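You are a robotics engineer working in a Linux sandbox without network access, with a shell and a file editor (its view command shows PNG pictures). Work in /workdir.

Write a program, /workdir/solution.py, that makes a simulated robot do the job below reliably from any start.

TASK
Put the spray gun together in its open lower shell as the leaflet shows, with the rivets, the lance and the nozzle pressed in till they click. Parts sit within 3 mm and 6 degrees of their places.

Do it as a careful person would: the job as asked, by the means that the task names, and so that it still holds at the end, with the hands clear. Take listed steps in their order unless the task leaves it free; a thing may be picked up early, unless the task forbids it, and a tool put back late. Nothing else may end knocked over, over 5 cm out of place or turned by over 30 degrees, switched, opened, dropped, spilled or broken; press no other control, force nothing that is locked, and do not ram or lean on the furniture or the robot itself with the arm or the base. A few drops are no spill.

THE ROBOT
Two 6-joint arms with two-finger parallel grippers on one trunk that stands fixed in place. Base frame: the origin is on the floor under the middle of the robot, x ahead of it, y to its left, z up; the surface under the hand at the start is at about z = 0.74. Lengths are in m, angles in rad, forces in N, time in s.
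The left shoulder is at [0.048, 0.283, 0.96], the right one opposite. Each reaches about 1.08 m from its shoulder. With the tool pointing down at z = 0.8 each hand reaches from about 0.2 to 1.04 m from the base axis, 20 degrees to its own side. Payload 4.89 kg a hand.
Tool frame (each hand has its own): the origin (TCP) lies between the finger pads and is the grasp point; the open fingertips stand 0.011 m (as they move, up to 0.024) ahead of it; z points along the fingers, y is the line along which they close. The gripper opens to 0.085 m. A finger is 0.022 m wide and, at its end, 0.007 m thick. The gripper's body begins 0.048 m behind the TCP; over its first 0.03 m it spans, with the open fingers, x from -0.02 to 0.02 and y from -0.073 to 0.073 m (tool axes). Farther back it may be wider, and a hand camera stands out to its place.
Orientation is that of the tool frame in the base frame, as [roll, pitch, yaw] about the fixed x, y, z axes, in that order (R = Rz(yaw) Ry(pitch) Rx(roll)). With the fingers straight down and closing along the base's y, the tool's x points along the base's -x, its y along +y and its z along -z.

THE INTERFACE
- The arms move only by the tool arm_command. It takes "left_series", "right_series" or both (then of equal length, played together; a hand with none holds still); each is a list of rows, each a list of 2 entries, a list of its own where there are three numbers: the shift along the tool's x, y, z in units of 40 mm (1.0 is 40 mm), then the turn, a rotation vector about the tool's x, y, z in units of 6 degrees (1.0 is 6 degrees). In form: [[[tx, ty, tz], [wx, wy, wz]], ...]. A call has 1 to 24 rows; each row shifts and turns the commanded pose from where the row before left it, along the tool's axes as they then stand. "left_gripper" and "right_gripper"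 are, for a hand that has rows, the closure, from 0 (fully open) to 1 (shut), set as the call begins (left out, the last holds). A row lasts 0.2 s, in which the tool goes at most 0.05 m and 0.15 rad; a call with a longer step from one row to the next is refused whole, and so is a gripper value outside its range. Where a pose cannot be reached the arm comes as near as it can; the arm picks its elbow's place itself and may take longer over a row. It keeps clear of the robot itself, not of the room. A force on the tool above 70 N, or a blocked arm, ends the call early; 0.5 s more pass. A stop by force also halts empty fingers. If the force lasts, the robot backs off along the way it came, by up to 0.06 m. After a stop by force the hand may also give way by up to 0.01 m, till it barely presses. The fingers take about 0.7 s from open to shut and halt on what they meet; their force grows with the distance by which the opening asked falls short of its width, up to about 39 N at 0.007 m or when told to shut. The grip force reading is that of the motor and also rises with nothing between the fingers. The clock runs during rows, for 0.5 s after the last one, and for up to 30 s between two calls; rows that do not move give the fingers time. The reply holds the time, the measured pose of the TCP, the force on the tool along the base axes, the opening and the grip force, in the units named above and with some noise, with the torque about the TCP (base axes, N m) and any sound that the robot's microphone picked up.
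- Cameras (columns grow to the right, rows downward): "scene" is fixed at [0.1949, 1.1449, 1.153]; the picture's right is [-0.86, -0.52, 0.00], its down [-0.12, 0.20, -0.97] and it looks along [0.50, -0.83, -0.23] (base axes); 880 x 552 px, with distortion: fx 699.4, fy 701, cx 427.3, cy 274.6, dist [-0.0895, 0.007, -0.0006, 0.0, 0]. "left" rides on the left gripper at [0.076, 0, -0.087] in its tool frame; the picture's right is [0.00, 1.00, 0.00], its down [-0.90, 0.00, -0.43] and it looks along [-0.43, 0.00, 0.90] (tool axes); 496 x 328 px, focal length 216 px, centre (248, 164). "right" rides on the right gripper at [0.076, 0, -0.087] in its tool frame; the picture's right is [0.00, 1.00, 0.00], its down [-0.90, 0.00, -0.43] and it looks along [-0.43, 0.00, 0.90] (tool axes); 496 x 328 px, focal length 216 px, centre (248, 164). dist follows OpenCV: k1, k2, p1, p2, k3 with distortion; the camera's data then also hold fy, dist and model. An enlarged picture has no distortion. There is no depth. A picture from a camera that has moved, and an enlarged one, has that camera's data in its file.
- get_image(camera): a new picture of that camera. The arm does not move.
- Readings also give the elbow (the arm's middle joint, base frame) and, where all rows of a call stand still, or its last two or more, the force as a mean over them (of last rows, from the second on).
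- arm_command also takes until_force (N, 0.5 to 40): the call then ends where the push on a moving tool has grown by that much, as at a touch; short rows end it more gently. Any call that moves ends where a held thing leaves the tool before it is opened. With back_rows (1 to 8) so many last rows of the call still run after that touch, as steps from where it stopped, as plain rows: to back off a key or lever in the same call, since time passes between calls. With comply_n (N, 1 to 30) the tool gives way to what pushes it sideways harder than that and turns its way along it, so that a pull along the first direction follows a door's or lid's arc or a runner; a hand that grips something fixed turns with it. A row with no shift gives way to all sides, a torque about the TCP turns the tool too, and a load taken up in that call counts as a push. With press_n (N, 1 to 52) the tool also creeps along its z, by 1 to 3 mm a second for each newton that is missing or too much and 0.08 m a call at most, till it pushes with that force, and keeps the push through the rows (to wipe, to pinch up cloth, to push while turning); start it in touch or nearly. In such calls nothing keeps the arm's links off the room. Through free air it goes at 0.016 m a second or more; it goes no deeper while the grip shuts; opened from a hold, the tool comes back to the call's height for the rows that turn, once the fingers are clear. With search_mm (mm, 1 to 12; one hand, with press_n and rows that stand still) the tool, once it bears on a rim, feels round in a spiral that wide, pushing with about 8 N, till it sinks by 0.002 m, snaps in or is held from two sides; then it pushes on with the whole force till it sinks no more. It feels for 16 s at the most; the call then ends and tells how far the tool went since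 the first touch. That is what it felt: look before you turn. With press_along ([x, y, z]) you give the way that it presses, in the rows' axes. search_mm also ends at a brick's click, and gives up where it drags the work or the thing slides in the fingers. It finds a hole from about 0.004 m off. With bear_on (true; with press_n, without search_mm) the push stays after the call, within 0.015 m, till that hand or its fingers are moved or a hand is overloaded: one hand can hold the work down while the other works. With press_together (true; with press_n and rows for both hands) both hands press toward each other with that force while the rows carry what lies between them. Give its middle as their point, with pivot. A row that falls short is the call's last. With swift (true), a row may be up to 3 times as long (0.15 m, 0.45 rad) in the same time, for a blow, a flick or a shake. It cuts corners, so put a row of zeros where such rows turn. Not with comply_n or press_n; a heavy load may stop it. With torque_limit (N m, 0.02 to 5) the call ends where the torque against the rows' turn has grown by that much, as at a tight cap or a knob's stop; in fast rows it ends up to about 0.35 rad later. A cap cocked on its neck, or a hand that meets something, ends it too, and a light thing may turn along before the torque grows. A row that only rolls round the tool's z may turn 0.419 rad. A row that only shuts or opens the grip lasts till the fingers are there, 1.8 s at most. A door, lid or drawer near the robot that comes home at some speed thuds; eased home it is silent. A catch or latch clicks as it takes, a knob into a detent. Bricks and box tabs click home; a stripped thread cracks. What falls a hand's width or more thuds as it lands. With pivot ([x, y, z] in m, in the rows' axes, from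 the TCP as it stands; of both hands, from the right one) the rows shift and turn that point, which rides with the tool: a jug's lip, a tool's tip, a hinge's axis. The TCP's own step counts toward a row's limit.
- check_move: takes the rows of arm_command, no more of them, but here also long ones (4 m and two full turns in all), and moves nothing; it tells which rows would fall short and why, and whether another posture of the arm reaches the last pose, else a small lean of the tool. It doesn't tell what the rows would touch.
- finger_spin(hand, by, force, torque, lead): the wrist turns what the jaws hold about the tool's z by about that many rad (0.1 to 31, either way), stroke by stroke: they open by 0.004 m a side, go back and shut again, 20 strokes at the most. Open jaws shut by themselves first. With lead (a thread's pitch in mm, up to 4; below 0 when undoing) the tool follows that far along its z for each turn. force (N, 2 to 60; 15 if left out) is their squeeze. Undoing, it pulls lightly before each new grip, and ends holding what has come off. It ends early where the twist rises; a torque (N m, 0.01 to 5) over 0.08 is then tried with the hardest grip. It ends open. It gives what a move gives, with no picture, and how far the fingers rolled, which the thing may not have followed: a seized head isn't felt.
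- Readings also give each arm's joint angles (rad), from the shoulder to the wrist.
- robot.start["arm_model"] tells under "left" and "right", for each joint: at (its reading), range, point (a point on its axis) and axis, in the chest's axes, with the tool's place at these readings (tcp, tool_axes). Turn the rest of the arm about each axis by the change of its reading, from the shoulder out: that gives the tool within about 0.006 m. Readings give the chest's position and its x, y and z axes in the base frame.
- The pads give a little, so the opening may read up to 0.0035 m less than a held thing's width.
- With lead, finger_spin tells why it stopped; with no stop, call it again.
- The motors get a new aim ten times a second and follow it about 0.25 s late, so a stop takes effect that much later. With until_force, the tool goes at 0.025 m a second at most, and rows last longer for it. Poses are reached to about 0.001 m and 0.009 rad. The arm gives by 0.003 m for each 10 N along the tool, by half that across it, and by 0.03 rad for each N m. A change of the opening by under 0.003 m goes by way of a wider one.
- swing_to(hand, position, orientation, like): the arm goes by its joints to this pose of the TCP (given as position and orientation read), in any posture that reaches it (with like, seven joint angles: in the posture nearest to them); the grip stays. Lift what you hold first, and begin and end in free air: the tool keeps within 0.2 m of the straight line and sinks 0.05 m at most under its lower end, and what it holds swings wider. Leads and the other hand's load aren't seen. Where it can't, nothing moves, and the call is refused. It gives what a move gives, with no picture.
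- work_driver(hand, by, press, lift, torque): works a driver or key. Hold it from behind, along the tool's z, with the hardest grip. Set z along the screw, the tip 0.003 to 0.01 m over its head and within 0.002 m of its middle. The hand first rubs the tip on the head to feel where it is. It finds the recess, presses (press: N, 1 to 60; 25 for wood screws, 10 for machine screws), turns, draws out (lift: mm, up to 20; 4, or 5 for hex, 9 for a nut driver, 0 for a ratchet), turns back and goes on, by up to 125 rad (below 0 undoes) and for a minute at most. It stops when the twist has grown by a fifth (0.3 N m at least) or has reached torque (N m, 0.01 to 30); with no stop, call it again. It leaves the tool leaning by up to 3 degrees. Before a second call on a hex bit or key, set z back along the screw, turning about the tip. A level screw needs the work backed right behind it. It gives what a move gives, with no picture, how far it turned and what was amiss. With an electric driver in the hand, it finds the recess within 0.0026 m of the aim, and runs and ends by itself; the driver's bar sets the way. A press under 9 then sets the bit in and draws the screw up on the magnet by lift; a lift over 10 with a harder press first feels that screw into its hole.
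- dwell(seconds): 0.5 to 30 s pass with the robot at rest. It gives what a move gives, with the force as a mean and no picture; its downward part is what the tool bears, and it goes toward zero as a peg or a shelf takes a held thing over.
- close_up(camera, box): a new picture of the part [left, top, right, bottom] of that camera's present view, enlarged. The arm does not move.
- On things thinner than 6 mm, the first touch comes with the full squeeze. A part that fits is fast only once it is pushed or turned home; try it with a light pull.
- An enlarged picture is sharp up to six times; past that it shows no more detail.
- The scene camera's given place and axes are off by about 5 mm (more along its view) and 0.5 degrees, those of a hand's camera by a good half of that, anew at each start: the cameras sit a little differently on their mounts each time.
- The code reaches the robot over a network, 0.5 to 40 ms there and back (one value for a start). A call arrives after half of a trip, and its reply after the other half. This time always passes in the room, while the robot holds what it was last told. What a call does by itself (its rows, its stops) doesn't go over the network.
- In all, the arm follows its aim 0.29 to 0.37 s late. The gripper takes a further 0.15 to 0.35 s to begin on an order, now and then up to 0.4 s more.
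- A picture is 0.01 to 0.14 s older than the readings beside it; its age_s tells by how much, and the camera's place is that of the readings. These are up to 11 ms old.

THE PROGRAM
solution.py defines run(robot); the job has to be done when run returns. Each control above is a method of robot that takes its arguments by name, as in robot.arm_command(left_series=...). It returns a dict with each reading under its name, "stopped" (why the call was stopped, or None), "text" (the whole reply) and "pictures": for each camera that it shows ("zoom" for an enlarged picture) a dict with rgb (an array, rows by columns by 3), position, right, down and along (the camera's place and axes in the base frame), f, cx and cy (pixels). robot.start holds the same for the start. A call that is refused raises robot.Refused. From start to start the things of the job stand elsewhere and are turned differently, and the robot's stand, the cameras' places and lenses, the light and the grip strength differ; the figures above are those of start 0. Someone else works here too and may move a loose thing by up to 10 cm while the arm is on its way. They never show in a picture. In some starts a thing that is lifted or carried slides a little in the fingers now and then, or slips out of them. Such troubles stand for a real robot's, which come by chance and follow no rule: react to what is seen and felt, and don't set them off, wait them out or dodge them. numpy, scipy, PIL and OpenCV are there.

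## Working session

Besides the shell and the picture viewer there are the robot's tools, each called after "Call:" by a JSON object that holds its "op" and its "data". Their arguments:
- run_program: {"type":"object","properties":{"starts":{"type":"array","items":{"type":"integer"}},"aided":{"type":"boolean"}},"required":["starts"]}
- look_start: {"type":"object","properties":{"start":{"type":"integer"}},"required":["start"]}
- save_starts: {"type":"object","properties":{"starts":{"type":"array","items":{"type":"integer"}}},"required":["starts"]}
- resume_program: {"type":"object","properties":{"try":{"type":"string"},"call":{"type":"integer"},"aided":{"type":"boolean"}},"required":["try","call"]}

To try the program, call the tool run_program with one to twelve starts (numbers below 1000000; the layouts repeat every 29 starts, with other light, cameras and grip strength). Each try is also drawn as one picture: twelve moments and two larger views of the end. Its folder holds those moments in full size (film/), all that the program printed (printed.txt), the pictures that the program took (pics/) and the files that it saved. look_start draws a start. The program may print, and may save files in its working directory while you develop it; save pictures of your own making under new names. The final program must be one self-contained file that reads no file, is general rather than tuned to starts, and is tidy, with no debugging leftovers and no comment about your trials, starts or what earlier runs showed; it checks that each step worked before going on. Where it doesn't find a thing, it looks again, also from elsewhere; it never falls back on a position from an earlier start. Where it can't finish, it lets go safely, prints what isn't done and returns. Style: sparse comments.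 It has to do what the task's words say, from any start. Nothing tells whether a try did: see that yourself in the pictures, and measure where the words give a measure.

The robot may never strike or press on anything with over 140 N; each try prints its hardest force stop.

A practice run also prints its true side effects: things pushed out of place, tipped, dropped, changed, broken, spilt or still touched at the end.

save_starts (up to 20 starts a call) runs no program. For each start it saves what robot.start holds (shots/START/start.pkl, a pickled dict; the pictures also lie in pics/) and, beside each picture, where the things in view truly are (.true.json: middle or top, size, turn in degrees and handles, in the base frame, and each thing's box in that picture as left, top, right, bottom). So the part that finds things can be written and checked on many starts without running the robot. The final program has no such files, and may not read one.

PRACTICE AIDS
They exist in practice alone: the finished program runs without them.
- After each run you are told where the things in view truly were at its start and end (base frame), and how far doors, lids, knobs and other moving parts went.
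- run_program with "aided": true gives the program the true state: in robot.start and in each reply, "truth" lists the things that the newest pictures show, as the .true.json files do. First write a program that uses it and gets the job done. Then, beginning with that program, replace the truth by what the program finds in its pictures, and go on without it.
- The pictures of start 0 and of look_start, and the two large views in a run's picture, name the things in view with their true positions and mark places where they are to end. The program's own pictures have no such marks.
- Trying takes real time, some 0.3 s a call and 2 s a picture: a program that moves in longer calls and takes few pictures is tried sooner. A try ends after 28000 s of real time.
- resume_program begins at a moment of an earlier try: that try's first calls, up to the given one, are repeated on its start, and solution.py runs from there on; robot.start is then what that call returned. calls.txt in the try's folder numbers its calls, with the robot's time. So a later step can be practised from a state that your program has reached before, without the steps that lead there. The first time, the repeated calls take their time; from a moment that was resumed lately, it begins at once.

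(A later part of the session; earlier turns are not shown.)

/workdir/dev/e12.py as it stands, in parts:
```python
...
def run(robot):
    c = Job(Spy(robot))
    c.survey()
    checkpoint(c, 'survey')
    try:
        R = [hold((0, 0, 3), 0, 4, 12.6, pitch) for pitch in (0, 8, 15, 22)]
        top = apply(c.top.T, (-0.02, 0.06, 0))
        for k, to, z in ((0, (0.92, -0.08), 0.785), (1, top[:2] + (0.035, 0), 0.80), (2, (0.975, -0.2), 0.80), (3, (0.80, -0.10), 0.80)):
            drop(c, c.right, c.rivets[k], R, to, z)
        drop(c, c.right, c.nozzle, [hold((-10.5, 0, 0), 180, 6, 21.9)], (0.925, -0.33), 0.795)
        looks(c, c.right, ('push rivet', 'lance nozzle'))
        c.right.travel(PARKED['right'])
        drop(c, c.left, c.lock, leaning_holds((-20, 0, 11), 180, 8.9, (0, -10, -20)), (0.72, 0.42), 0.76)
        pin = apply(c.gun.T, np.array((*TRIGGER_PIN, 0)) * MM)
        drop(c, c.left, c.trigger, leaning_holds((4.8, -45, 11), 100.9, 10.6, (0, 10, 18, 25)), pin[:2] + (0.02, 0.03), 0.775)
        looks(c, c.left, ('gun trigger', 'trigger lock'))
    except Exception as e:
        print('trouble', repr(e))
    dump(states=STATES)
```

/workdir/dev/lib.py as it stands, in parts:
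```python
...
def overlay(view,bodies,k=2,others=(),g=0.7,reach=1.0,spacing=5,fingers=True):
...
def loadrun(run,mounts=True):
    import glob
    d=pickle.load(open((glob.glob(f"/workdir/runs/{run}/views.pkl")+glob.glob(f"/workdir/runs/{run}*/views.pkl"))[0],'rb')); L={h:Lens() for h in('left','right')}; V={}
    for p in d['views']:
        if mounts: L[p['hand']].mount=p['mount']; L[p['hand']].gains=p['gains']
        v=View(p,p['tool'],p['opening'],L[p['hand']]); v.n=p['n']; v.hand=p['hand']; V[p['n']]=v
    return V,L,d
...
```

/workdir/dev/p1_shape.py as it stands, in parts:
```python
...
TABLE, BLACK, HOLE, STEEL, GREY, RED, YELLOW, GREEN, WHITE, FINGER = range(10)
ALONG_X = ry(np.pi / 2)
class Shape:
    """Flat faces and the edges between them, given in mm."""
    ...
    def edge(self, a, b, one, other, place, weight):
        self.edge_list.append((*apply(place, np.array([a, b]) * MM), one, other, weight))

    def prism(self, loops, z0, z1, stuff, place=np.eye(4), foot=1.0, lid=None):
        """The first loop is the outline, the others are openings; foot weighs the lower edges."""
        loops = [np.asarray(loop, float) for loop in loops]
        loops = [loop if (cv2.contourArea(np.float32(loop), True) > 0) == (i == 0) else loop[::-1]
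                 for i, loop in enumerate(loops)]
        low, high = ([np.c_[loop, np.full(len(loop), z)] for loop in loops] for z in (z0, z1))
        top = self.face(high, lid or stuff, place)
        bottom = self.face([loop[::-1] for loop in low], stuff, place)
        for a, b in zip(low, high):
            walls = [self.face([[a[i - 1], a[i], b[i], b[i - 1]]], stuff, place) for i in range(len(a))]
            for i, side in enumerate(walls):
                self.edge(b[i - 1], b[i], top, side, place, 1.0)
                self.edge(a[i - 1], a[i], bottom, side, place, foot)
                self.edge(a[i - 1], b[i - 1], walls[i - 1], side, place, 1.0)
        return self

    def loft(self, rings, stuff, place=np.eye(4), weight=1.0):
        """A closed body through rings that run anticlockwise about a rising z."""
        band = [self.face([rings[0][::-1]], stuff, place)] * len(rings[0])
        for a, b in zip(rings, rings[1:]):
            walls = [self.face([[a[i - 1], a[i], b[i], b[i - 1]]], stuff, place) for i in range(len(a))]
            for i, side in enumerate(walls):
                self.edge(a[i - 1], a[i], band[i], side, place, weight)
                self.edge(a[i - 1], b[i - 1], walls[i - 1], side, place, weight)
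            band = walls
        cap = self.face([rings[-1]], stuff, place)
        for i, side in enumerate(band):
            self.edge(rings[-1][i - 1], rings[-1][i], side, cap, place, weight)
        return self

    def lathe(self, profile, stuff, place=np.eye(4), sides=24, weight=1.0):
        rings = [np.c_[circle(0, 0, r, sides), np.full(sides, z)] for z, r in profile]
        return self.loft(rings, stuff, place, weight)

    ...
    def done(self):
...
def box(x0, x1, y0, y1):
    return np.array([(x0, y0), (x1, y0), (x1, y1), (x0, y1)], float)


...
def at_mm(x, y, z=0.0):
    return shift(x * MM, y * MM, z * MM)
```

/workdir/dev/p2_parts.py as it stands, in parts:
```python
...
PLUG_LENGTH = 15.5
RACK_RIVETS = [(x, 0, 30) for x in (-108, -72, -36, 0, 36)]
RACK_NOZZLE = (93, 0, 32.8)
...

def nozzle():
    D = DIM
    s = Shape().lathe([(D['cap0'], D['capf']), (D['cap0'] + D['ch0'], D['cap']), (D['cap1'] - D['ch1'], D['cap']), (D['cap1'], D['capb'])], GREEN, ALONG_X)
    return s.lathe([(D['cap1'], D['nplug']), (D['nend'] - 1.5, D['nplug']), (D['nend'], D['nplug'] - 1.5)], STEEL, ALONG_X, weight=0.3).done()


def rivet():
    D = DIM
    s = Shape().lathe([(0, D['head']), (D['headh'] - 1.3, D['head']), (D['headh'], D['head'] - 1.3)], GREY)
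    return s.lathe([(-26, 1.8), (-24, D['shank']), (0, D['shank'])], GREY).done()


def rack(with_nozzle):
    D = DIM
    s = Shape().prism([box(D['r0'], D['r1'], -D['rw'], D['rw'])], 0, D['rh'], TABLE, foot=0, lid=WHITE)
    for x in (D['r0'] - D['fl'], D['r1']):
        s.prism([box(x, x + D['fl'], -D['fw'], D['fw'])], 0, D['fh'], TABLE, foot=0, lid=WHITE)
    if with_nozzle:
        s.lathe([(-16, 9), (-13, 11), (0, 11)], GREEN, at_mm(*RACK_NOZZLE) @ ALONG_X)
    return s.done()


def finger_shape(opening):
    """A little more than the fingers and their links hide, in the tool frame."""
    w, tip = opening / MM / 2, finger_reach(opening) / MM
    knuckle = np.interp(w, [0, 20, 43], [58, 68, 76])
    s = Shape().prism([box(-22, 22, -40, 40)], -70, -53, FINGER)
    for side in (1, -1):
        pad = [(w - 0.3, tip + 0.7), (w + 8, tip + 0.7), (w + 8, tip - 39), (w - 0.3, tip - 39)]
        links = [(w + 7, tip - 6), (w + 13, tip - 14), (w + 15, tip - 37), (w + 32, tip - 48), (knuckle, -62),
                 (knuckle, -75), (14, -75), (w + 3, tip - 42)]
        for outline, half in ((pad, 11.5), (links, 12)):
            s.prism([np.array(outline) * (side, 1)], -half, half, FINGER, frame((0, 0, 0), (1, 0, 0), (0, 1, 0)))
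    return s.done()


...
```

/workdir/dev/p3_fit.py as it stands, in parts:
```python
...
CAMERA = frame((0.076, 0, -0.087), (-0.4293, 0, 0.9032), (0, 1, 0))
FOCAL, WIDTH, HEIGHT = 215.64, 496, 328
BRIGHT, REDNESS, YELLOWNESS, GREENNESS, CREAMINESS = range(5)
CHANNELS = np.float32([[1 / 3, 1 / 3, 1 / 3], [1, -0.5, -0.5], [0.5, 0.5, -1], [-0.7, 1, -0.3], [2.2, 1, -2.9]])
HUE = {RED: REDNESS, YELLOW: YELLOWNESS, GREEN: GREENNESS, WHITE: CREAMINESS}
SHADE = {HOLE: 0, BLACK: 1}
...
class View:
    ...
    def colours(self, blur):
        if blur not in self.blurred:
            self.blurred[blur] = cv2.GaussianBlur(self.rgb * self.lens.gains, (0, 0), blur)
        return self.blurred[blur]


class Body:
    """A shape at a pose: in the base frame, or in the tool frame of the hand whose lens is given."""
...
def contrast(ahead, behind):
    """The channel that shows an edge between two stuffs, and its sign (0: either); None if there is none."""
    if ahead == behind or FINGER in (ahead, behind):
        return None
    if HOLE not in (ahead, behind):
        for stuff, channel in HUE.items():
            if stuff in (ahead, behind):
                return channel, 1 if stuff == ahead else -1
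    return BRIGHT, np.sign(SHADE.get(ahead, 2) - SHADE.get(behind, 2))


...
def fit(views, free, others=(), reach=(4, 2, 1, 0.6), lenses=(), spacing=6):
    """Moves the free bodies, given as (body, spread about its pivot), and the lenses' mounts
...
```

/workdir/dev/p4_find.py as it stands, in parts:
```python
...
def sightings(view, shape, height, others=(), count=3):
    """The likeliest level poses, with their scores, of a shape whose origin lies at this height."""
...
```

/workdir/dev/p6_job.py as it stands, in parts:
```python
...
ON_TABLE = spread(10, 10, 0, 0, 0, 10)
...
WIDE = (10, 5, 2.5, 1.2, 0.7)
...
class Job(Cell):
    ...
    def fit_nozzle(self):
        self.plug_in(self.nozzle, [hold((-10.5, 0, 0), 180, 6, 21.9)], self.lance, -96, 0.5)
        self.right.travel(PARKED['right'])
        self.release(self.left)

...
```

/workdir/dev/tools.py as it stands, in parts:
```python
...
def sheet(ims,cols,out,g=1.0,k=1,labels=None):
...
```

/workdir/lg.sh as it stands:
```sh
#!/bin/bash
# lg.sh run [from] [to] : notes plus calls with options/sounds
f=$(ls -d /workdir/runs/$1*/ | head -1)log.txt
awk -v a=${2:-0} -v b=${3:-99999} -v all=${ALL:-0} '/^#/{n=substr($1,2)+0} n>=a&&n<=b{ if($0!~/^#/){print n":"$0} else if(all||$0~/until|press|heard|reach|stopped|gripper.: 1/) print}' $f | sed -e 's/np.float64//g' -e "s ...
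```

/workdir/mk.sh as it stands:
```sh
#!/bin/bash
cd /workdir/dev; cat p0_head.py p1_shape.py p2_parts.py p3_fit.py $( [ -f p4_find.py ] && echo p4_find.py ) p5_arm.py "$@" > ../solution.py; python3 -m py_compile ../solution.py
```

```bash
cd /workdir && grep "rack\|rivet" runs/024_start2/log.txt | cut -c1-170; ALL=1 W=170 ./lg.sh 024_start3 | tail -5; cat > /tmp/a.py <<'E'
exec(open('/workdir/dev/lib.py').read())
V,L,d=loadrun('024_start2'); st=d['states']['survey']
L['right'].mount=st['lens']['right'][0]
rk=Body(rack(True),st['parts']['rivet rack'][0])
lim=min(n for n in V if V[n].hand=='left'); ns=[n for n in sorted(V) if n<lim][-2:]+[max(V)]
tl.sheet([overlay(V[n],[rk],k=1,g=1) for n in ns],3,'s1.png',1,1,ns)
E
python3 /tmp/a.py
```

```text
   spot rivet rack 0.62 0.23 [922.03 -247.49 740.00 yaw -86.81 tilt -0.00 -0.00]
   spot rivet rack 0.48 0.17 [921.26 -261.10 740.00 yaw 87.02 tilt -0.00 -0.00]
   spot rivet rack 0.45 0.13 [922.43 -233.30 740.00 yaw 86.52 tilt 0.00 -0.00]
   spot rivet rack 0.62 0.21 [922.31 -247.57 740.00 yaw -86.73 tilt -0.00 -0.00]
   spot rivet rack 0.48 0.16 [921.31 -261.16 740.00 yaw 86.98 tilt -0.00 -0.00]
   spot rivet rack 0.46 0.13 [922.46 -233.33 740.00 yaw 86.64 tilt 0.00 0.00]
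   spot rivet rack 0.46 0.24 [922.44 -248.83 740.00 yaw -85.50 tilt 0.00 0.00]
   spot rivet rack 0.41 0.36 [999.76 -13.29 740.00 yaw 101.45 tilt 0.00 0.00]
   spot rivet rack 0.41 0.35 [999.41 -11.52 740.00 yaw -78.55 tilt -0.00 -0.00]
   spot rivet rack 0.46 0.68 [927.15 -229.66 740.00 yaw -89.69 tilt -0.00 0.00]
   measure rivet rack [np.float64(0.7), np.float64(0.7)] [929.87 -233.28 739.95 yaw -90.13 tilt 0.00 0.00] [3.64, 2.7, 0.0, 0.0, -0.0, -0.43]
   choose rivet 1 2 [1.4 0. ]
   measure rivet 1 [np.float64(0.02), np.float64(0.22)] [932.90 -119.27 769.95 yaw 0.14 tilt -0.00 -0.00] [2.8, 6.02, 0.0, -0.0, 0.0, 0.14]
#74 t98.4 r n7 {'right_gripper': 1.0} p[931.7, -209.4, 790.5] F[0.4, -0.4, -0.7] M[0.01, 0.01, -0.03] w12.6 g40 
74:   off [1.7, 0.06, -1.88, 0.09, -0.0, 0.23]
74:   carry rivet 3 [30, 30, 22, 15, 0]
#75 t100.3 r n6 {} p[933.0, -208.9, 820.4] F[0.2, 0.0, 0.2] M[0.0, 0.01, -0.01] w12.6 g40 
#76 t101.6 r n8 {} p[954.6, -205.5, 828.0] F[0.0, 0.4, -0.3] M[0.01, -0.01, 0.02] w12.6 g40 right hand out of reach, approached as far as the arm can: row 3 (row 3: joint
```

View /workdir/pics/s1.png

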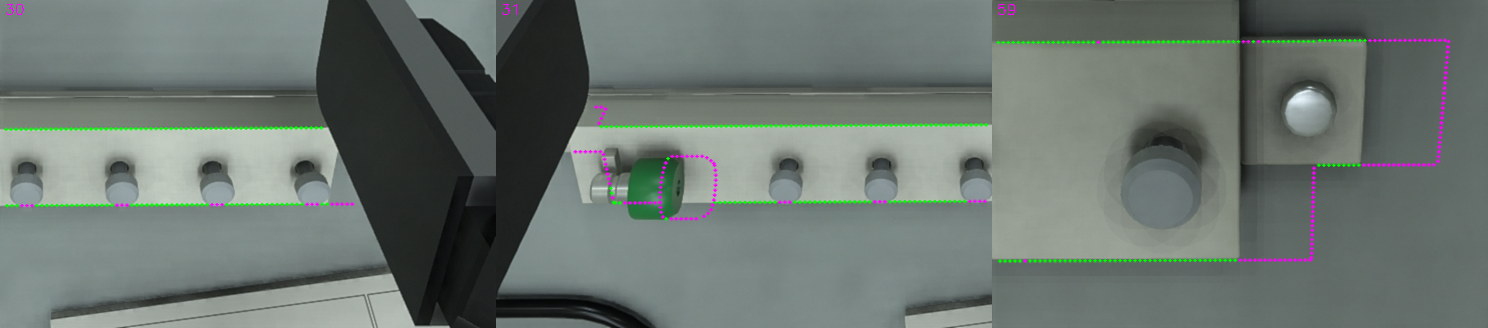

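```bash
cd /workdir && python3 - <<'E'
p='dev/p1_shape.py'; s=open(p).read()
s=s.replace("""foot=1.0, lid=None):
        \"\"\"The first loop is the outline, the others are openings; foot weighs the lower edges.\"\"\"""","""weight=1.0, foot=1.0, lid=None):
        \"\"\"The first loop is the outline, the others are openings; foot weighs the lower edges.\"\"\"""")
s=s.replace("top, side, place, 1.0)","top, side, place, weight)").replace("self.edge(a[i - 1], b[i - 1], walls[i - 1], side, place, 1.0)","self.edge(a[i - 1], b[i - 1], walls[i - 1], side, place, weight)")
open(p,'w').write(s)
p='dev/p2_parts.py'; s=open(p).read()
a=s.index('def rack('); b=s.index('def finger_shape')
s=s[:a]+'''def rack(loaded):
    s = Shape().prism([box(-120, 120, -20, 20)], 0, 22, TABLE, weight=0.4, foot=0, lid=WHITE)
    for x in (-143.5, 120):
        s.prism([box(x, x + 23.5, -12, 12)], 0, 2.5, TABLE, weight=0.4, foot=0, lid=WHITE)
    if loaded:
        s.lathe(NOZZLE_CAP, GREEN, at_mm(*RACK_NOZZLE) @ ALONG_X, weight=2)
        for place in RACK_RIVETS:
            s.lathe(RIVET_HEAD, GREY, at_mm(*place))
    return s.done()


'''+s[b:]
a=s.index('def nozzle('); b=s.index('def rack(')
s=s[:a]+'''def nozzle():
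    s = Shape().lathe(NOZZLE_CAP, GREEN, ALONG_X)
    return s.lathe([(0.2, 5.5), (14.6, 5.5), (16.1, 4)], STEEL, ALONG_X, weight=0.3).done()


def rivet():
    return Shape().lathe(RIVET_HEAD, GREY).lathe([(-26, 1.8), (-24, 2.8), (0, 2.8)], GREY).done()


'''+s[b:]
s=s.replace("RACK_RIVETS =","NOZZLE_CAP = [(-16.1, 8.9), (-13.1, 10.95), (-0.9, 10.95), (0.2, 9.9)]\nRIVET_HEAD = [(0, 6.3), (4.6, 6.3), (5.9, 5)]\nRACK_RIVETS =")
open(p,'w').write(s)
p='dev/p3_fit.py'; s=open(p).read()
s=s.replace("GREENNESS, CREAMINESS = range(5)","GREENNESS, PALLOR, BLUENESS = range(6)").replace("[2.2, 1, -2.9]])","[0.7, 0.7, -0.8],\n                       [-2, -1, 3]])").replace("WHITE: CREAMINESS","WHITE: PALLOR")
s=s.replace("""    if HOLE not in (ahead, behind):""","""    if {ahead, behind} == {GREY, WHITE}:
        return BLUENESS, 1 if ahead == GREY else -1
    if HOLE not in (ahead, behind):""")
open(p,'w').write(s)
E
cat > /tmp/a.py <<'E'
exec(open('/workdir/dev/lib.py').read())
exec(open('/workdir/dev/p6_job.py').read().split('PARKED')[0])
import re,glob,os
ims=[]
for run in sorted(glob.glob('/workdir/runs/02[1-4]_*')):
    run=os.path.basename(run); V,L,d=loadrun(run); st=d['states']['survey']
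    L['right'].mount=CAMERA.copy()
    b=Body(rack(True),None); out=[]
    for lk,T in sightings(V[4],b.shape,0.74)[:2]:
        b.T=T; out.append((round(lk,2),round(float(fit([V[7]],[(b,ON_TABLE)],[],WIDE)[0]),2),np.round(b.T[:2,3]*1000,1).tolist()))
        if len(out)==1: T1=b.T
    L['right'].mount=st['lens']['right'][0]
    lim=min(n for n in V if V[n].hand=='left'); vs=[V[n] for n in sorted(V) if n<lim][-2:]
    b.T=T1.copy(); b.T[2,3]=st['table']
    print(run,out,round(fit(vs,[(b,ON_TABLE)],[],WIDE)[0],2),np.round(b.T[:2,3]*1000,1))
E
python3 /tmp/a.py
```

```text
021_start1 [(0.61, 0.0, [926.0, -248.0]), (0.44, 0.0, [924.0, -254.0])] 0.86 [ 930.2 -245.2]
021_start14 [(0.62, 0.68, [928.5, -249.3]), (0.44, 0.5, [928.5, -249.4])] 0.78 [ 929.9 -246. ]
021_start23 [(0.6, 0.71, [930.3, -248.4]), (0.44, 0.46, [930.5, -211.5])] 0.82 [ 929.7 -245.8]
021_start3 [(0.64, 0.68, [927.2, -242.9]), (0.44, 0.48, [927.2, -243.2])] 0.76 [ 929.7 -244.6]
022_start11 [(0.6, 0.69, [931.2, -251.0]), (0.42, 0.45, [931.2, -214.8])] 0.81 [ 929.7 -245.4]
022_start2 [(0.61, 0.79, [927.0, -248.3]), (0.43, 0.48, [926.9, -212.3])] 0.83 [ 929.9 -245. ]
022_start23 [(0.58, 0.73, [930.2, -248.2]), (0.43, 0.44, [930.3, -211.6])] 0.81 [ 929.7 -245.7]
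022_start5 [(0.61, 0.56, [924.7, -246.3]), (0.43, 0.45, [924.8, -246.3])] 0.75 [ 930.  -244.3]
022_start7 [(0.58, 0.7, [928.5, -242.6]), (0.41, 0.53, [928.5, -242.9])] 0.91 [ 929.8 -244.8]
022_start9 [(0.6, 0.62, [927.0, -248.9]), (0.43, 0.43, [927.0, -213.5])] 0.74 [ 929.5 -244.9]
023_start5 [(0.61, 0.56, [924.8, -246.3]), (0.42, 0.44, [924.8, -246.5])] 0.75 [ 929.9 -244.2]
023_start7 [(0.59, 0.7, [928.3, -242.7]), (0.4, 0.52, [928.3, -243.1])] 0.91 [ 929.9 -244.7]
024_start2 [(0.61, 0.82, [927.0, -248.3]), (0.44, 0.52, [927.0, -248.4])] 0.8 [ 929.9 -245.6]
024_start3 [(0.64, 0.67, [927.2, -242.9]), (0.44, 0.49, [927.2, -243.7])] 0.75 [ 929.8 -244.7]
```

```bash
cd /workdir && sed -i 's/(2, (0.975, -0.2), 0.80)/(2, (0.935, -0.155), 0.80)/; s/top\[:2\] + (0.035, 0)/top[:2] + (0.02, 0)/; s/(0.925, -0.33), 0.795/(0.90, -0.33), 0.795/; s/hold((-10.5, 0, 0), 180, 6, 21.9)\]/hold((-10.5, 0, 0), 180, 6, 21.9, roll=r) for r in (0, -10, 10)]/' dev/e12.py && ./mk.sh p6_job.py x_dev.py e12.py
```

```text
(no output)
```

Call:
{"op": "run_program", "data": {"starts": [2,3], "aided": true}}

```text
start 2: the program ran to its end; ended at 201 s after 140 calls; force stops 0; side effects: none; picture: runs/025_start2/film.png
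truly, at the start (base frame, m): lower gun shell middle [0.822, 0.034, 0.754], turned -93.0 degrees; gun valve pipe middle [0.754, 0.344, 0.751], turned 97.0 degrees; gun trigger middle [0.818, 0.19, 0.75], turned -80.0 degrees; trigger lock middle [0.677, 0.373, 0.75], turned -88.0 degrees; top gun shell middle [0.723, -0.236, 0.748], turned -95.0 degrees; push rivet middle [0.93, -0.137, 0.76], turned 180.0 degrees; push rivet middle [0.93, -0.173, 0.76], turned 180.0 degrees; push rivet middle [0.93, -0.209, 0.76], turned 180.0 degrees; push rivet middle [0.93, -0.245, 0.76], turned 180.0 degrees; push rivet middle [0.93, -0.281, 0.76], turned 180.0 degrees; short lance middle [0.67, 0.059, 0.751], turned 6.0 degrees; lance nozzle middle [0.93, -0.338, 0.773], turned -167.0 degrees; black lead middle [0.693, -0.436, 0.743]; black plug middle [0.78, -0.415, 0.746], turned -90.0 degrees; black plug middle [0.78, -0.457, 0.746], turned -90.0 degrees; red plug middle [0.784, -0.509, 0.746], turned -90.0 degrees
truly, at the end (base frame, m): lower gun shell middle [0.822, 0.034, 0.754], turned -93.0 degrees; gun valve pipe middle [0.754, 0.344, 0.751], turned 97.0 degrees; gun trigger middle [0.818, 0.19, 0.75], turned -80.0 degrees; trigger lock middle [0.67, 0.466, 0.75], turned -89.0 degrees; top gun shell middle [0.723, -0.237, 0.748], turned -95.0 degrees; push rivet middle [0.904, -0.075, 0.745], turned -134.0 degrees; push rivet middle [0.78, -0.213, 0.761], turned -134.0 degrees; push rivet middle [0.839, -0.105, 0.745], turned -132.0 degrees; push rivet middle [0.786, -0.093, 0.745], turned 177.0 degrees; push rivet middle [0.93, -0.281, 0.76], turned 180.0 degrees; short lance middle [0.67, 0.059, 0.751], turned 6.0 degrees; lance nozzle middle [0.944, -0.424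, 0.751], turned -99.0 degrees; black lead middle [0.693, -0.436, 0.743]; black plug middle [0.78, -0.415, 0.746], turned -90.0 degrees; red lead middle [0.697, -0.53, 0.743]; black plug middle [0.78, -0.457, 0.746], turned -90.0 degrees
106 push rivet [0.904, -0.075, 0.745] [0.013, 0.013, 0.032] -134.0
112 push rivet [0.78, -0.213, 0.761] [0.013, 0.013, 0.032] -134.0
118 push rivet [0.839, -0.105, 0.745] [0.013, 0.013, 0.032] -132.0
124 push rivet [0.786, -0.093, 0.745] [0.013, 0.013, 0.032] 177.0
130 lance nozzle [0.944, -0.424, 0.751] [0.022, 0.022, 0.032] -99.0
trouble Mishap('the trigger lock was not gripped')

start 3: the program ran to its end; ended at 223 s after 151 calls; force stops 0; side effects: gn trigger is still touched; picture: runs/025_start3/film.png
truly, at the start (base frame, m): lower gun shell middle [0.898, 0.009, 0.754], turned -92.0 degrees; gun valve pipe middle [0.818, 0.294, 0.751], turned 106.0 degrees; gun trigger middle [0.824, 0.259, 0.75], turned -54.0 degrees; trigger lock middle [0.636, 0.326, 0.75], turned -121.0 degrees; top gun shell middle [0.722, -0.269, 0.748], turned -86.0 degrees; push rivet middle [0.93, -0.137, 0.76], turned 180.0 degrees; push rivet middle [0.93, -0.173, 0.76], turned 180.0 degrees; push rivet middle [0.93, -0.209, 0.76], turned 180.0 degrees; push rivet middle [0.93, -0.245, 0.76], turned 180.0 degrees; push rivet middle [0.93, -0.281, 0.76], turned 180.0 degrees; short lance middle [0.667, 0.013, 0.751], turned -14.0 degrees; lance nozzle middle [0.93, -0.338, 0.773], turned -167.0 degrees; black lead middle [0.693, -0.436, 0.743]; black plug middle [0.78, -0.415, 0.746], turned -90.0 degrees; black plug middle [0.78, -0.457, 0.746], turned -90.0 degrees; red lead middle [0.697, -0.53, 0.743]
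truly, at the end (base frame, m): lower gun shell middle [0.898, 0.009, 0.754], turned -92.0 degrees; gun valve pipe middle [0.818, 0.294, 0.751], turned 106.0 degrees; gun trigger middle [0.905, 0.058, 0.783], turned -54.0 degrees; trigger lock middle [0.716, 0.437, 0.75], turned -121.0 degrees; top gun shell middle [0.722, -0.269, 0.748], turned -86.0 degrees; push rivet middle [0.897, -0.064, 0.748], turned -109.0 degrees; push rivet middle [0.788, -0.241, 0.772], turned -179.0 degrees; push rivet middle [0.857, -0.146, 0.745], turned -130.0 degrees; push rivet middle [0.766, -0.098, 0.745], turned 154.0 degrees; push rivet middle [0.93, -0.281, 0.76], turned 180.0 degrees; short lance middle [0.667, 0.013, 0.751], turned -14.0 degrees; lance nozzle middle [0.892, -0.326, 0.751], turned -8.0 degrees; spray gun leaflet middle [1.111, 0.16, 0.873], turned -89.0 degrees; black lead middle [0.693, -0.436, 0.743]; black plug middle [0.78, -0.415, 0.746], turned -90.0 degrees; red lead middle [0.697, -0.53, 0.743]
106 push rivet [0.897, -0.064, 0.748] [0.013, 0.013, 0.032] -109.0
112 push rivet [0.788, -0.241, 0.772] [0.013, 0.013, 0.032] -179.0
118 push rivet [0.857, -0.146, 0.745] [0.013, 0.013, 0.032] -130.0
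124 push rivet [0.766, -0.098, 0.745] [0.013, 0.013, 0.032] 154.0
130 lance nozzle [0.892, -0.326, 0.751] [0.022, 0.022, 0.032] -8.0
trouble Mishap('the left hand did not arrive')
```

```bash
cd /workdir && cat > /tmp/a.py <<'E'
exec(open('/workdir/dev/lib.py').read())
ims=[];lab=[]
for s in (2,3):
    V,L,d=loadrun(f'025_start{s}')
    ns=[n for n in sorted(V) if 93<=n<=131]; print(ns)
    for n in [ns[-22],ns[-21],104,110,116,122,128,131]:
        ims.append(V[n].rgb); lab.append(n)
tl.sheet(ims,4,'s1.png',0.9,0.9,lab)
E
python3 /tmp/a.py; ALL=1 W=150 ./lg.sh 025_start2 | tail -6
```

```text
[97, 100, 103, 104, 106, 107, 109, 110, 112, 113, 115, 116, 118, 119, 121, 122, 124, 125, 127, 128, 130, 131]
[97, 100, 103, 104, 106, 107, 109, 110, 112, 113, 115, 116, 118, 119, 121, 122, 124, 125, 127, 128, 130, 131]
#135 t190.8 l n6 {'left_gripper': 0.71} p[676.1, 379.4, 803.9] F[-0.4, -0.2, 0.4] M[-0.01, 0.01, 0.0] w25.2 g0 
#136 t192.2 l n4 {} p[677.2, 378.1, 805.9] F[-0.5, -0.7, 0.1] M[0.03, -0.04, 0.01] w25.2 g0 
#137 t194.7 l n9 {'until_force': 5} p[676.2, 377.5, 776.2] F[0.2, 0.5, -0.5] M[0.0, -0.02, -0.01] w25.2 g0 
#138 t197.4 l n7 {'left_gripper': 1.0} p[676.2, 377.5, 776.2] F[-0.2, 0.4, -0.5] M[0.0, -0.05, 0.01] w0.0 g28 
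#139 t200.0 l n7 {'left_gripper': 0.71} p[676.2, 377.5, 776.2] F[-0.3, -0.6, -0.3] M[0.02, -0.01, -0.02] w24.8 g0 
#140 t201.1 l n2 {} p[675.0, 379.8, 835.3] F[0.6, 0.3, 1.1] M[0.01, 0.0, 0.01] w24.8 g0 
```

View /workdir/pics/s1.png

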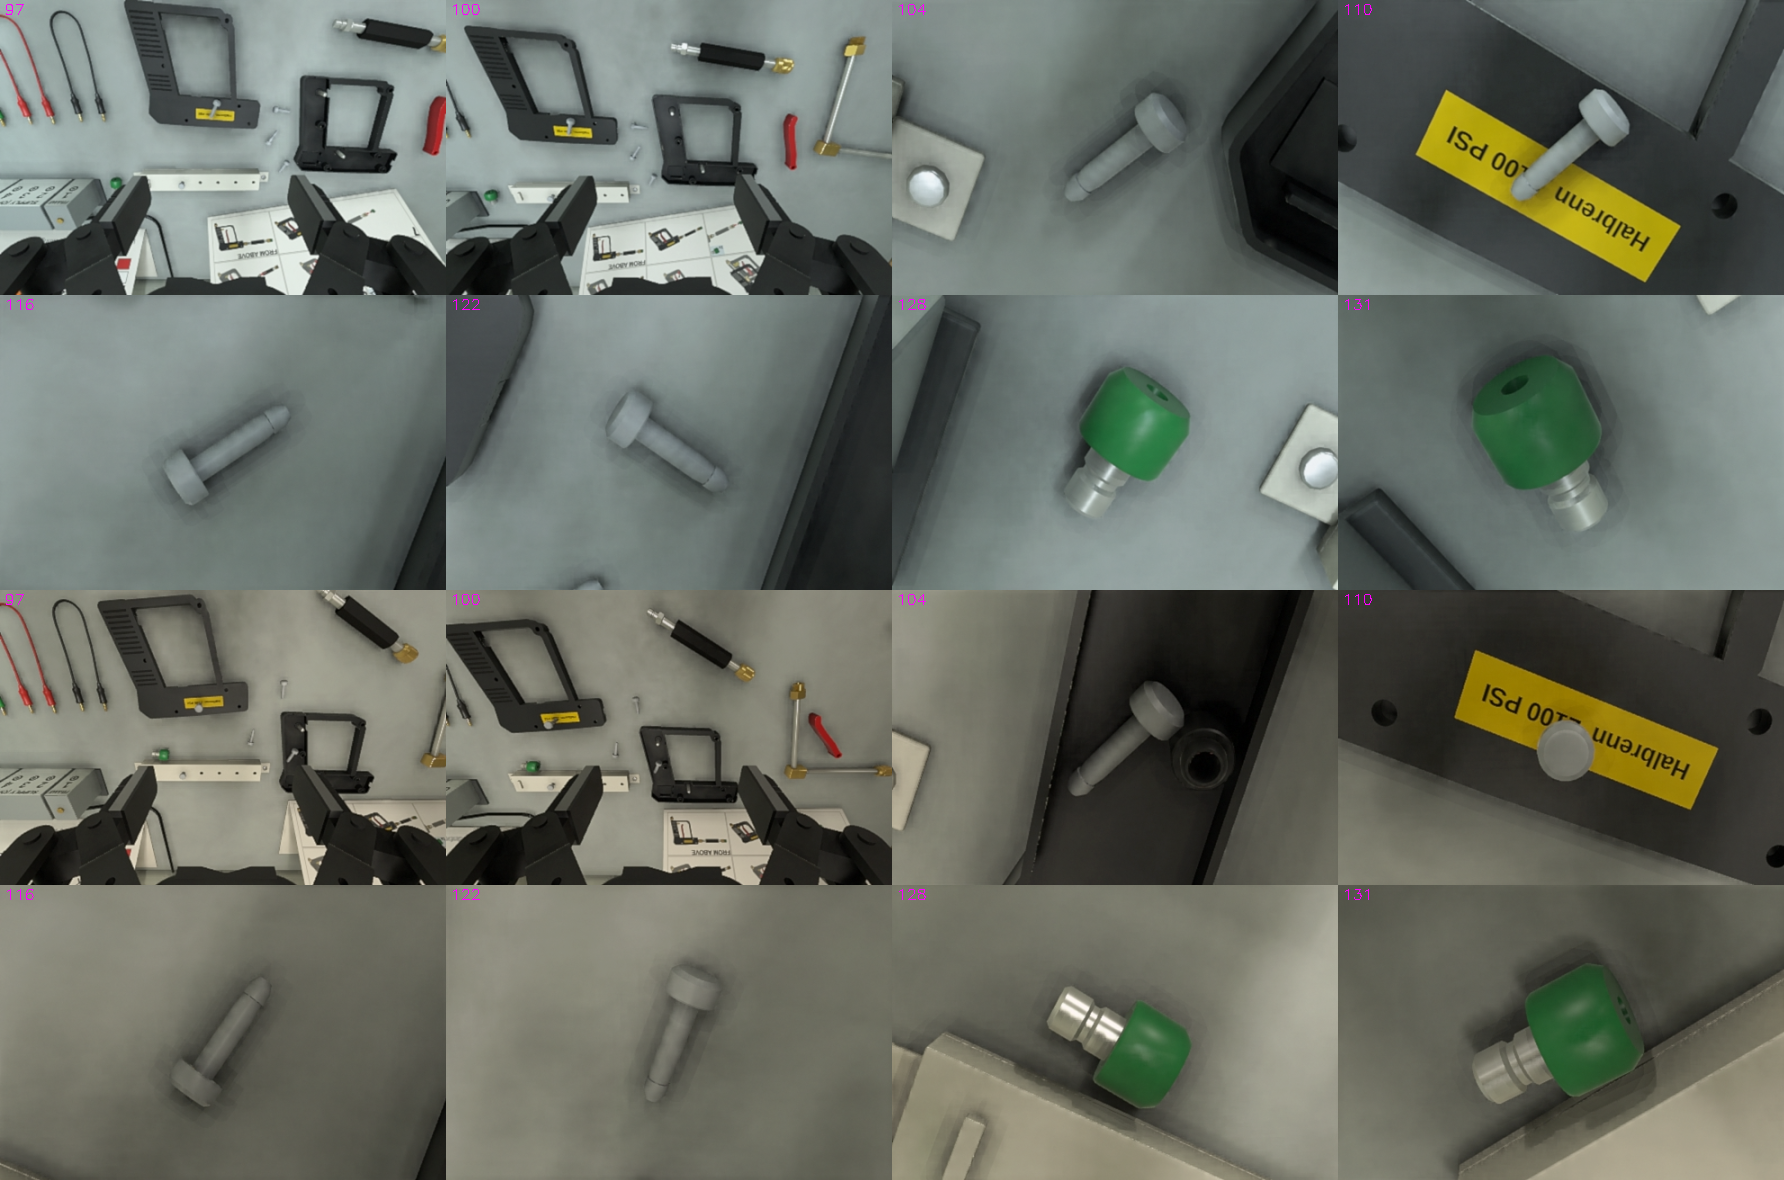

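```bash
cd /workdir && cat > /tmp/a.py <<'E'
exec(open('/workdir/dev/lib.py').read())
ims=[];lab=[]
for s in (2,3):
    V,L,d=loadrun(f'025_start{s}')
    for n in [97,115,116,122]:
        c=V[n].colours(0.7); b=c@np.float32([-0.5,-0.5,1]); l=c.mean(2)
        bg=cv2.medianBlur(np.uint8(np.clip(128+4*b,0,255)),31 if n in(97,115) else 151)
        im=np.uint8(np.clip(128+2.5*(np.clip(128+4*b,0,255)-bg),0,255))
        ims.append(np.dstack([im]*3)); lab.append(n)
    print(V[116].colours(2)[[164,50],[248,50]])
tl.sheet(ims,4,'s1.png',1,0.9,lab)
E
python3 /tmp/a.py
```

```text
[[107.34917 108.3886  108.977  ]
 [143.69756 143.22949 143.40143]]
[[ 94.752014  95.11477   95.39103 ]
 [129.32463  130.03876  131.50963 ]]
```

View /workdir/pics/s1.png

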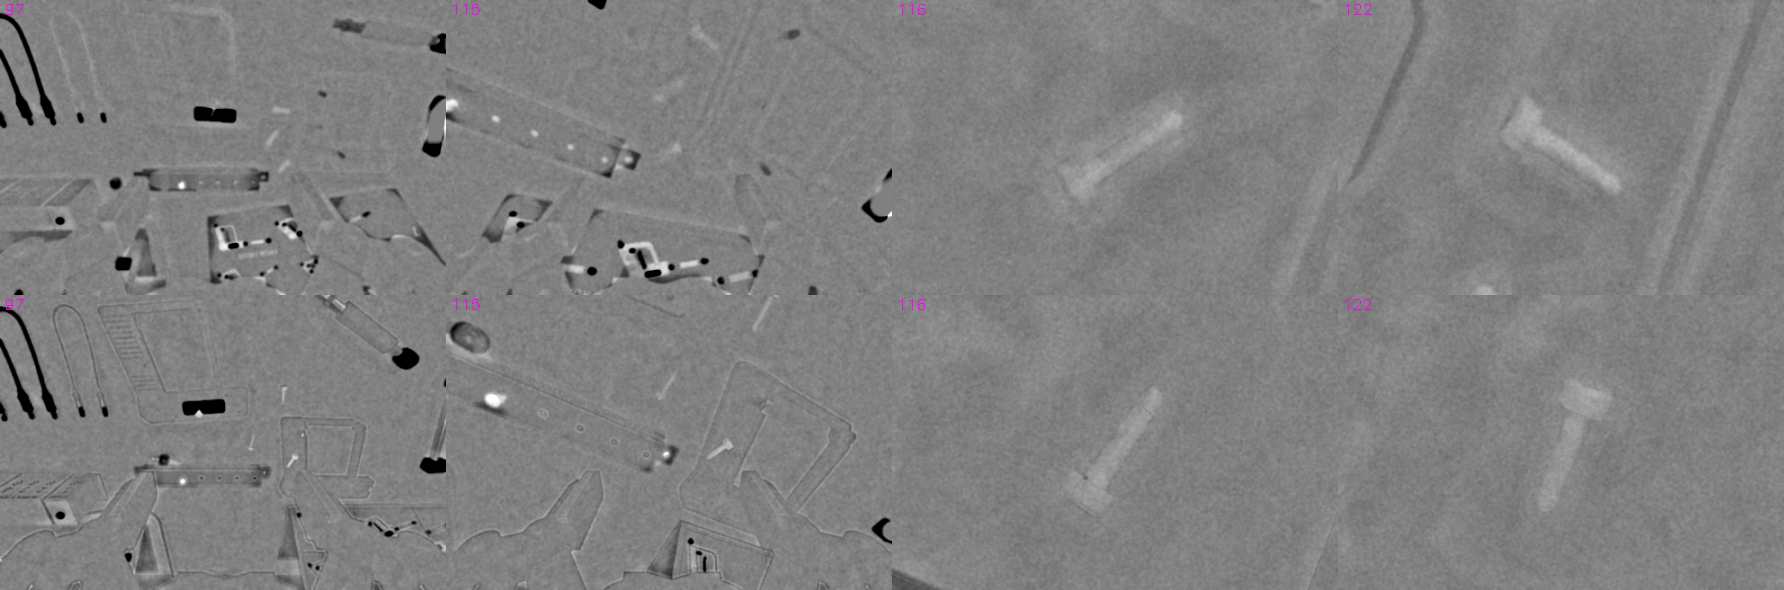

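```bash
cd /workdir && python3 -c "
import cv2
a=cv2.imread('runs/022_start23/film.png'); print(a.shape); h=a.shape[0]
cv2.imwrite('pics/s1.png',a[int(h*0.58):])"; W=190 ./lg.sh 022_start23 | awk '/CHECKPOINT rivet4/{f=1} f' | cut -c1-175; ALL=1 W=150 ./lg.sh 023_start5 | grep -B2 "left the tool"
```

```text
(1000, 1280, 3)
385:   CHECKPOINT rivet4 385
386:   choose gun 1 [0]
387:   measure gun 0.91 [750.48 52.63 740.10 yaw 90.02 tilt -0.00 0.00] [0.67, 0.43, 0.0, -0.0, 0.0, 0.39]
#394 t576.3 l n9 {'until_force': 5} p[688.3, 30.3, 771.1] F[0.2, -0.2, 0.0] M[-0.01, 0.02, 0.01] w68.3 g0 
#395 t578.9 l n7 {'left_gripper': 1.0} p[688.2, 30.4, 771.3] F[-0.5, 0.5, 0.8] M[-0.14, -0.28, 0.11] w51.9 g42 
395:   off [1.38, -0.71, -0.12, 0.06, 0.18, 0.1]
395:   choose lance 1 [0]
396:   measure lance 0.83 [686.11 -249.85 751.60 yaw 89.86 tilt 0.00 0.00] [-0.32, 0.16, 0.0, 0.0, 0.0, 0.02]
#401 t588.5 r n9 {'until_force': 5} p[686.5, -221.3, 768.7] F[0.1, -0.1, 0.0] M[0.03, 0.0, 0.01] w41.1 g0 
#402 t591.1 r n7 {'right_gripper': 1.0} p[686.5, -221.3, 768.7] F[-1.0, -0.4, 0.1] M[0.03, 0.03, -0.02] w26.3 g43 
402:   off [-0.55, -0.33, 0.25, -0.21, 0.0, 0.15]
402:   carry lance [19, 19, 19, 18, 31, 31]
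404:   sight lance [0.74 0.84] in hand [0.76, 0.03, -0.11, -0.02, 0.19, 0.16] host [-0.15, -0.86, 0.0, -0.0, 0.0, -0.14]
#409 t599.5 r n10 {'until_force': 6} p[688.5, -134.5, 773.8] F[0.5, -1.2, -1.6] M[0.01, 0.03, 0.01] w26.3 g43 
409:   in lance -2.2 [2.2, 0.5, 0.77, -0.07, 0.15, 0.08]
#410 t600.8 r n3 {'until_force': 20} p[688.5, -132.6, 773.4] F[-0.3, -3.7, -1.6] M[-0.02, -0.01, -0.01] w26.3 g42 
#411 t602.0 r n3 {'until_force': 20} p[688.9, -130.2, 773.0] F[0.1, -6.9, -0.8] M[0.11, -0.03, -0.13] w26.3 g43 heard: snap|
#413 t604.8 r n6 {'until_force': 4} p[688.7, -137.9, 772.7] F[-0.5, 0.0, -0.7] M[0.06, -0.05, 0.06] w26.3 g43 stopped in row 3 (right hand): |
413:   pulled True 1 [-1.16, 0.23, -0.39, -0.07, 0.04, 0.19]
416:   measure lance 0.84 [688.48 -165.95 755.73 yaw 89.80 tilt -0.04 -0.02] [-0.25, 0.21, 0.0, -0.0, -0.0, -0.13]
416:   seat [-218.56 62.07 15.63 yaw -0.22 tilt -0.04 -0.02]
416:   CHECKPOINT fit_lance 418
416:   choose nozzle 1 [0]
420:   measure nozzle 0.74 [929.80 -337.85 772.90 yaw -90.17 tilt 0.00 -0.00] [-0.86, 0.32, -0.0, -0.0, 0.0, -0.06]
#423 t621.8 r n9 {'until_force': 5} p[929.8, -328.0, 790.2] F[-0.1, -0.9, -0.2] M[0.0, -0.03, -0.02] w38.1 g0 
#424 t624.4 r n7 {'right_gripper': 1.0} p[929.8, -328.0, 790.2] F[0.8, -0.3, 0.0] M[-0.01, 0.01, 0.02] w21.4 g43 
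424:   off [-0.65, -0.03, -0.7, -0.09, 0.23, -0.13]
424:   carry nozzle [10, 11, 12, 12, 12, 11, 10, 10, 0, 0, 0, 0, 0, 0, 0, 0, 0, 0, 0, 1, 2, 2, 3, 4, 23, 27, 27, 27]
427:   sight nozzle [0.57 0.8 ] in hand [0.24, 0.03, -0.03, -0.02, 0.43, 0.03] host [0.15, -0.02, 0.0, -0.0, -0.0, -0.1]
#437 t645.0 r n10 {'until_force': 6} p[686.7, -272.3, 772.8] F[-0.5, -2.6, 0.2] M[-0.06, 0.04, 0.04] w21.4 g43 
437:   in nozzle 0.0 [-0.02, 1.38, -0.34, -0.01, 0.31, -0.02]
#438 t646.2 r n3 {'until_force': 20} p[688.1, -269.7, 771.9] F[-0.8, -6.3, 1.2] M[-0.1, 0.03, 0.03] w21.4 g43 
#439 t647.4 r n3 {'until_force': 20} p[688.8, -265.5, 772.1] F[-2.1, -8.6, 0.6] M[-0.12, 0.06, 0.02] w21.4 g42 heard: snap|
#441 t650.2 r n6 {'until_force': 4} p[688.4, -274.0, 772.1] F[-0.7, 1.0, 0.8] M[0.06, 0.03, 0.05] w21.4 g43 stopped in row 3 (right hand): |
441:   pulled True 1 [-1.51, -0.34, -0.92, -0.01, -0.38, -0.08]
444:   measure nozzle 0.82 [687.43 -264.45 754.88 yaw 89.57 tilt 0.34 -0.03] [-0.66, 1.07, 0.0, -0.0, 0.0, -0.05]
444:   seat [-317.07 63.15 14.78 yaw -0.45 tilt 0.34 -0.03]
449:   CHECKPOINT fit_nozzle 449
450:   measure gun 0.89 [750.88 49.89 740.10 yaw 89.51 tilt -0.00 0.00] [-2.75, -0.4, 0.0, -0.0, -0.0, -0.51]
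450:   seated trigger [0.89 0.85] [-0.17, 1.93, 0.0, -0.01, 0.0, -2.97] 3.2
#459 t674.6 l n9 {'until_force': 5} p[780.9, 62.6, 777.5] F[-0.2, 0.8, -0.8] M[0.01, 0.01, 0.05] w31.8 g0 
470:   measure gun 0.9 [750.78 49.98 740.10 yaw 89.50 tilt -0.00 0.00] [0.15, 0.03, 0.0, -0.0, -0.0, -0.0]
470:   seated trigger [0.92 0.84] [-0.41, 2.04, 0.0, -0.01, 0.0, 0.09] 2.1
478:   CHECKPOINT finish 478
#164 t199.8 l n7 {'left_gripper': 1.0} p[938.4, 281.2, 775.8] F[0.8, 0.4, 0.1] M[0.16, -0.02, -0.05] w24.1 g23 
164:   off [0.09, -0.0, 0.16, -0.03, 0.11, 0.11]
#165 t202.0 l n7 {} p[938.5, 280.9, 808.1] F[0.1, -0.8, -0.1] M[0.01, -0.05, 0.02] w0.0 g18 stopped in row 7 (left hand): the held thing left the tool
```

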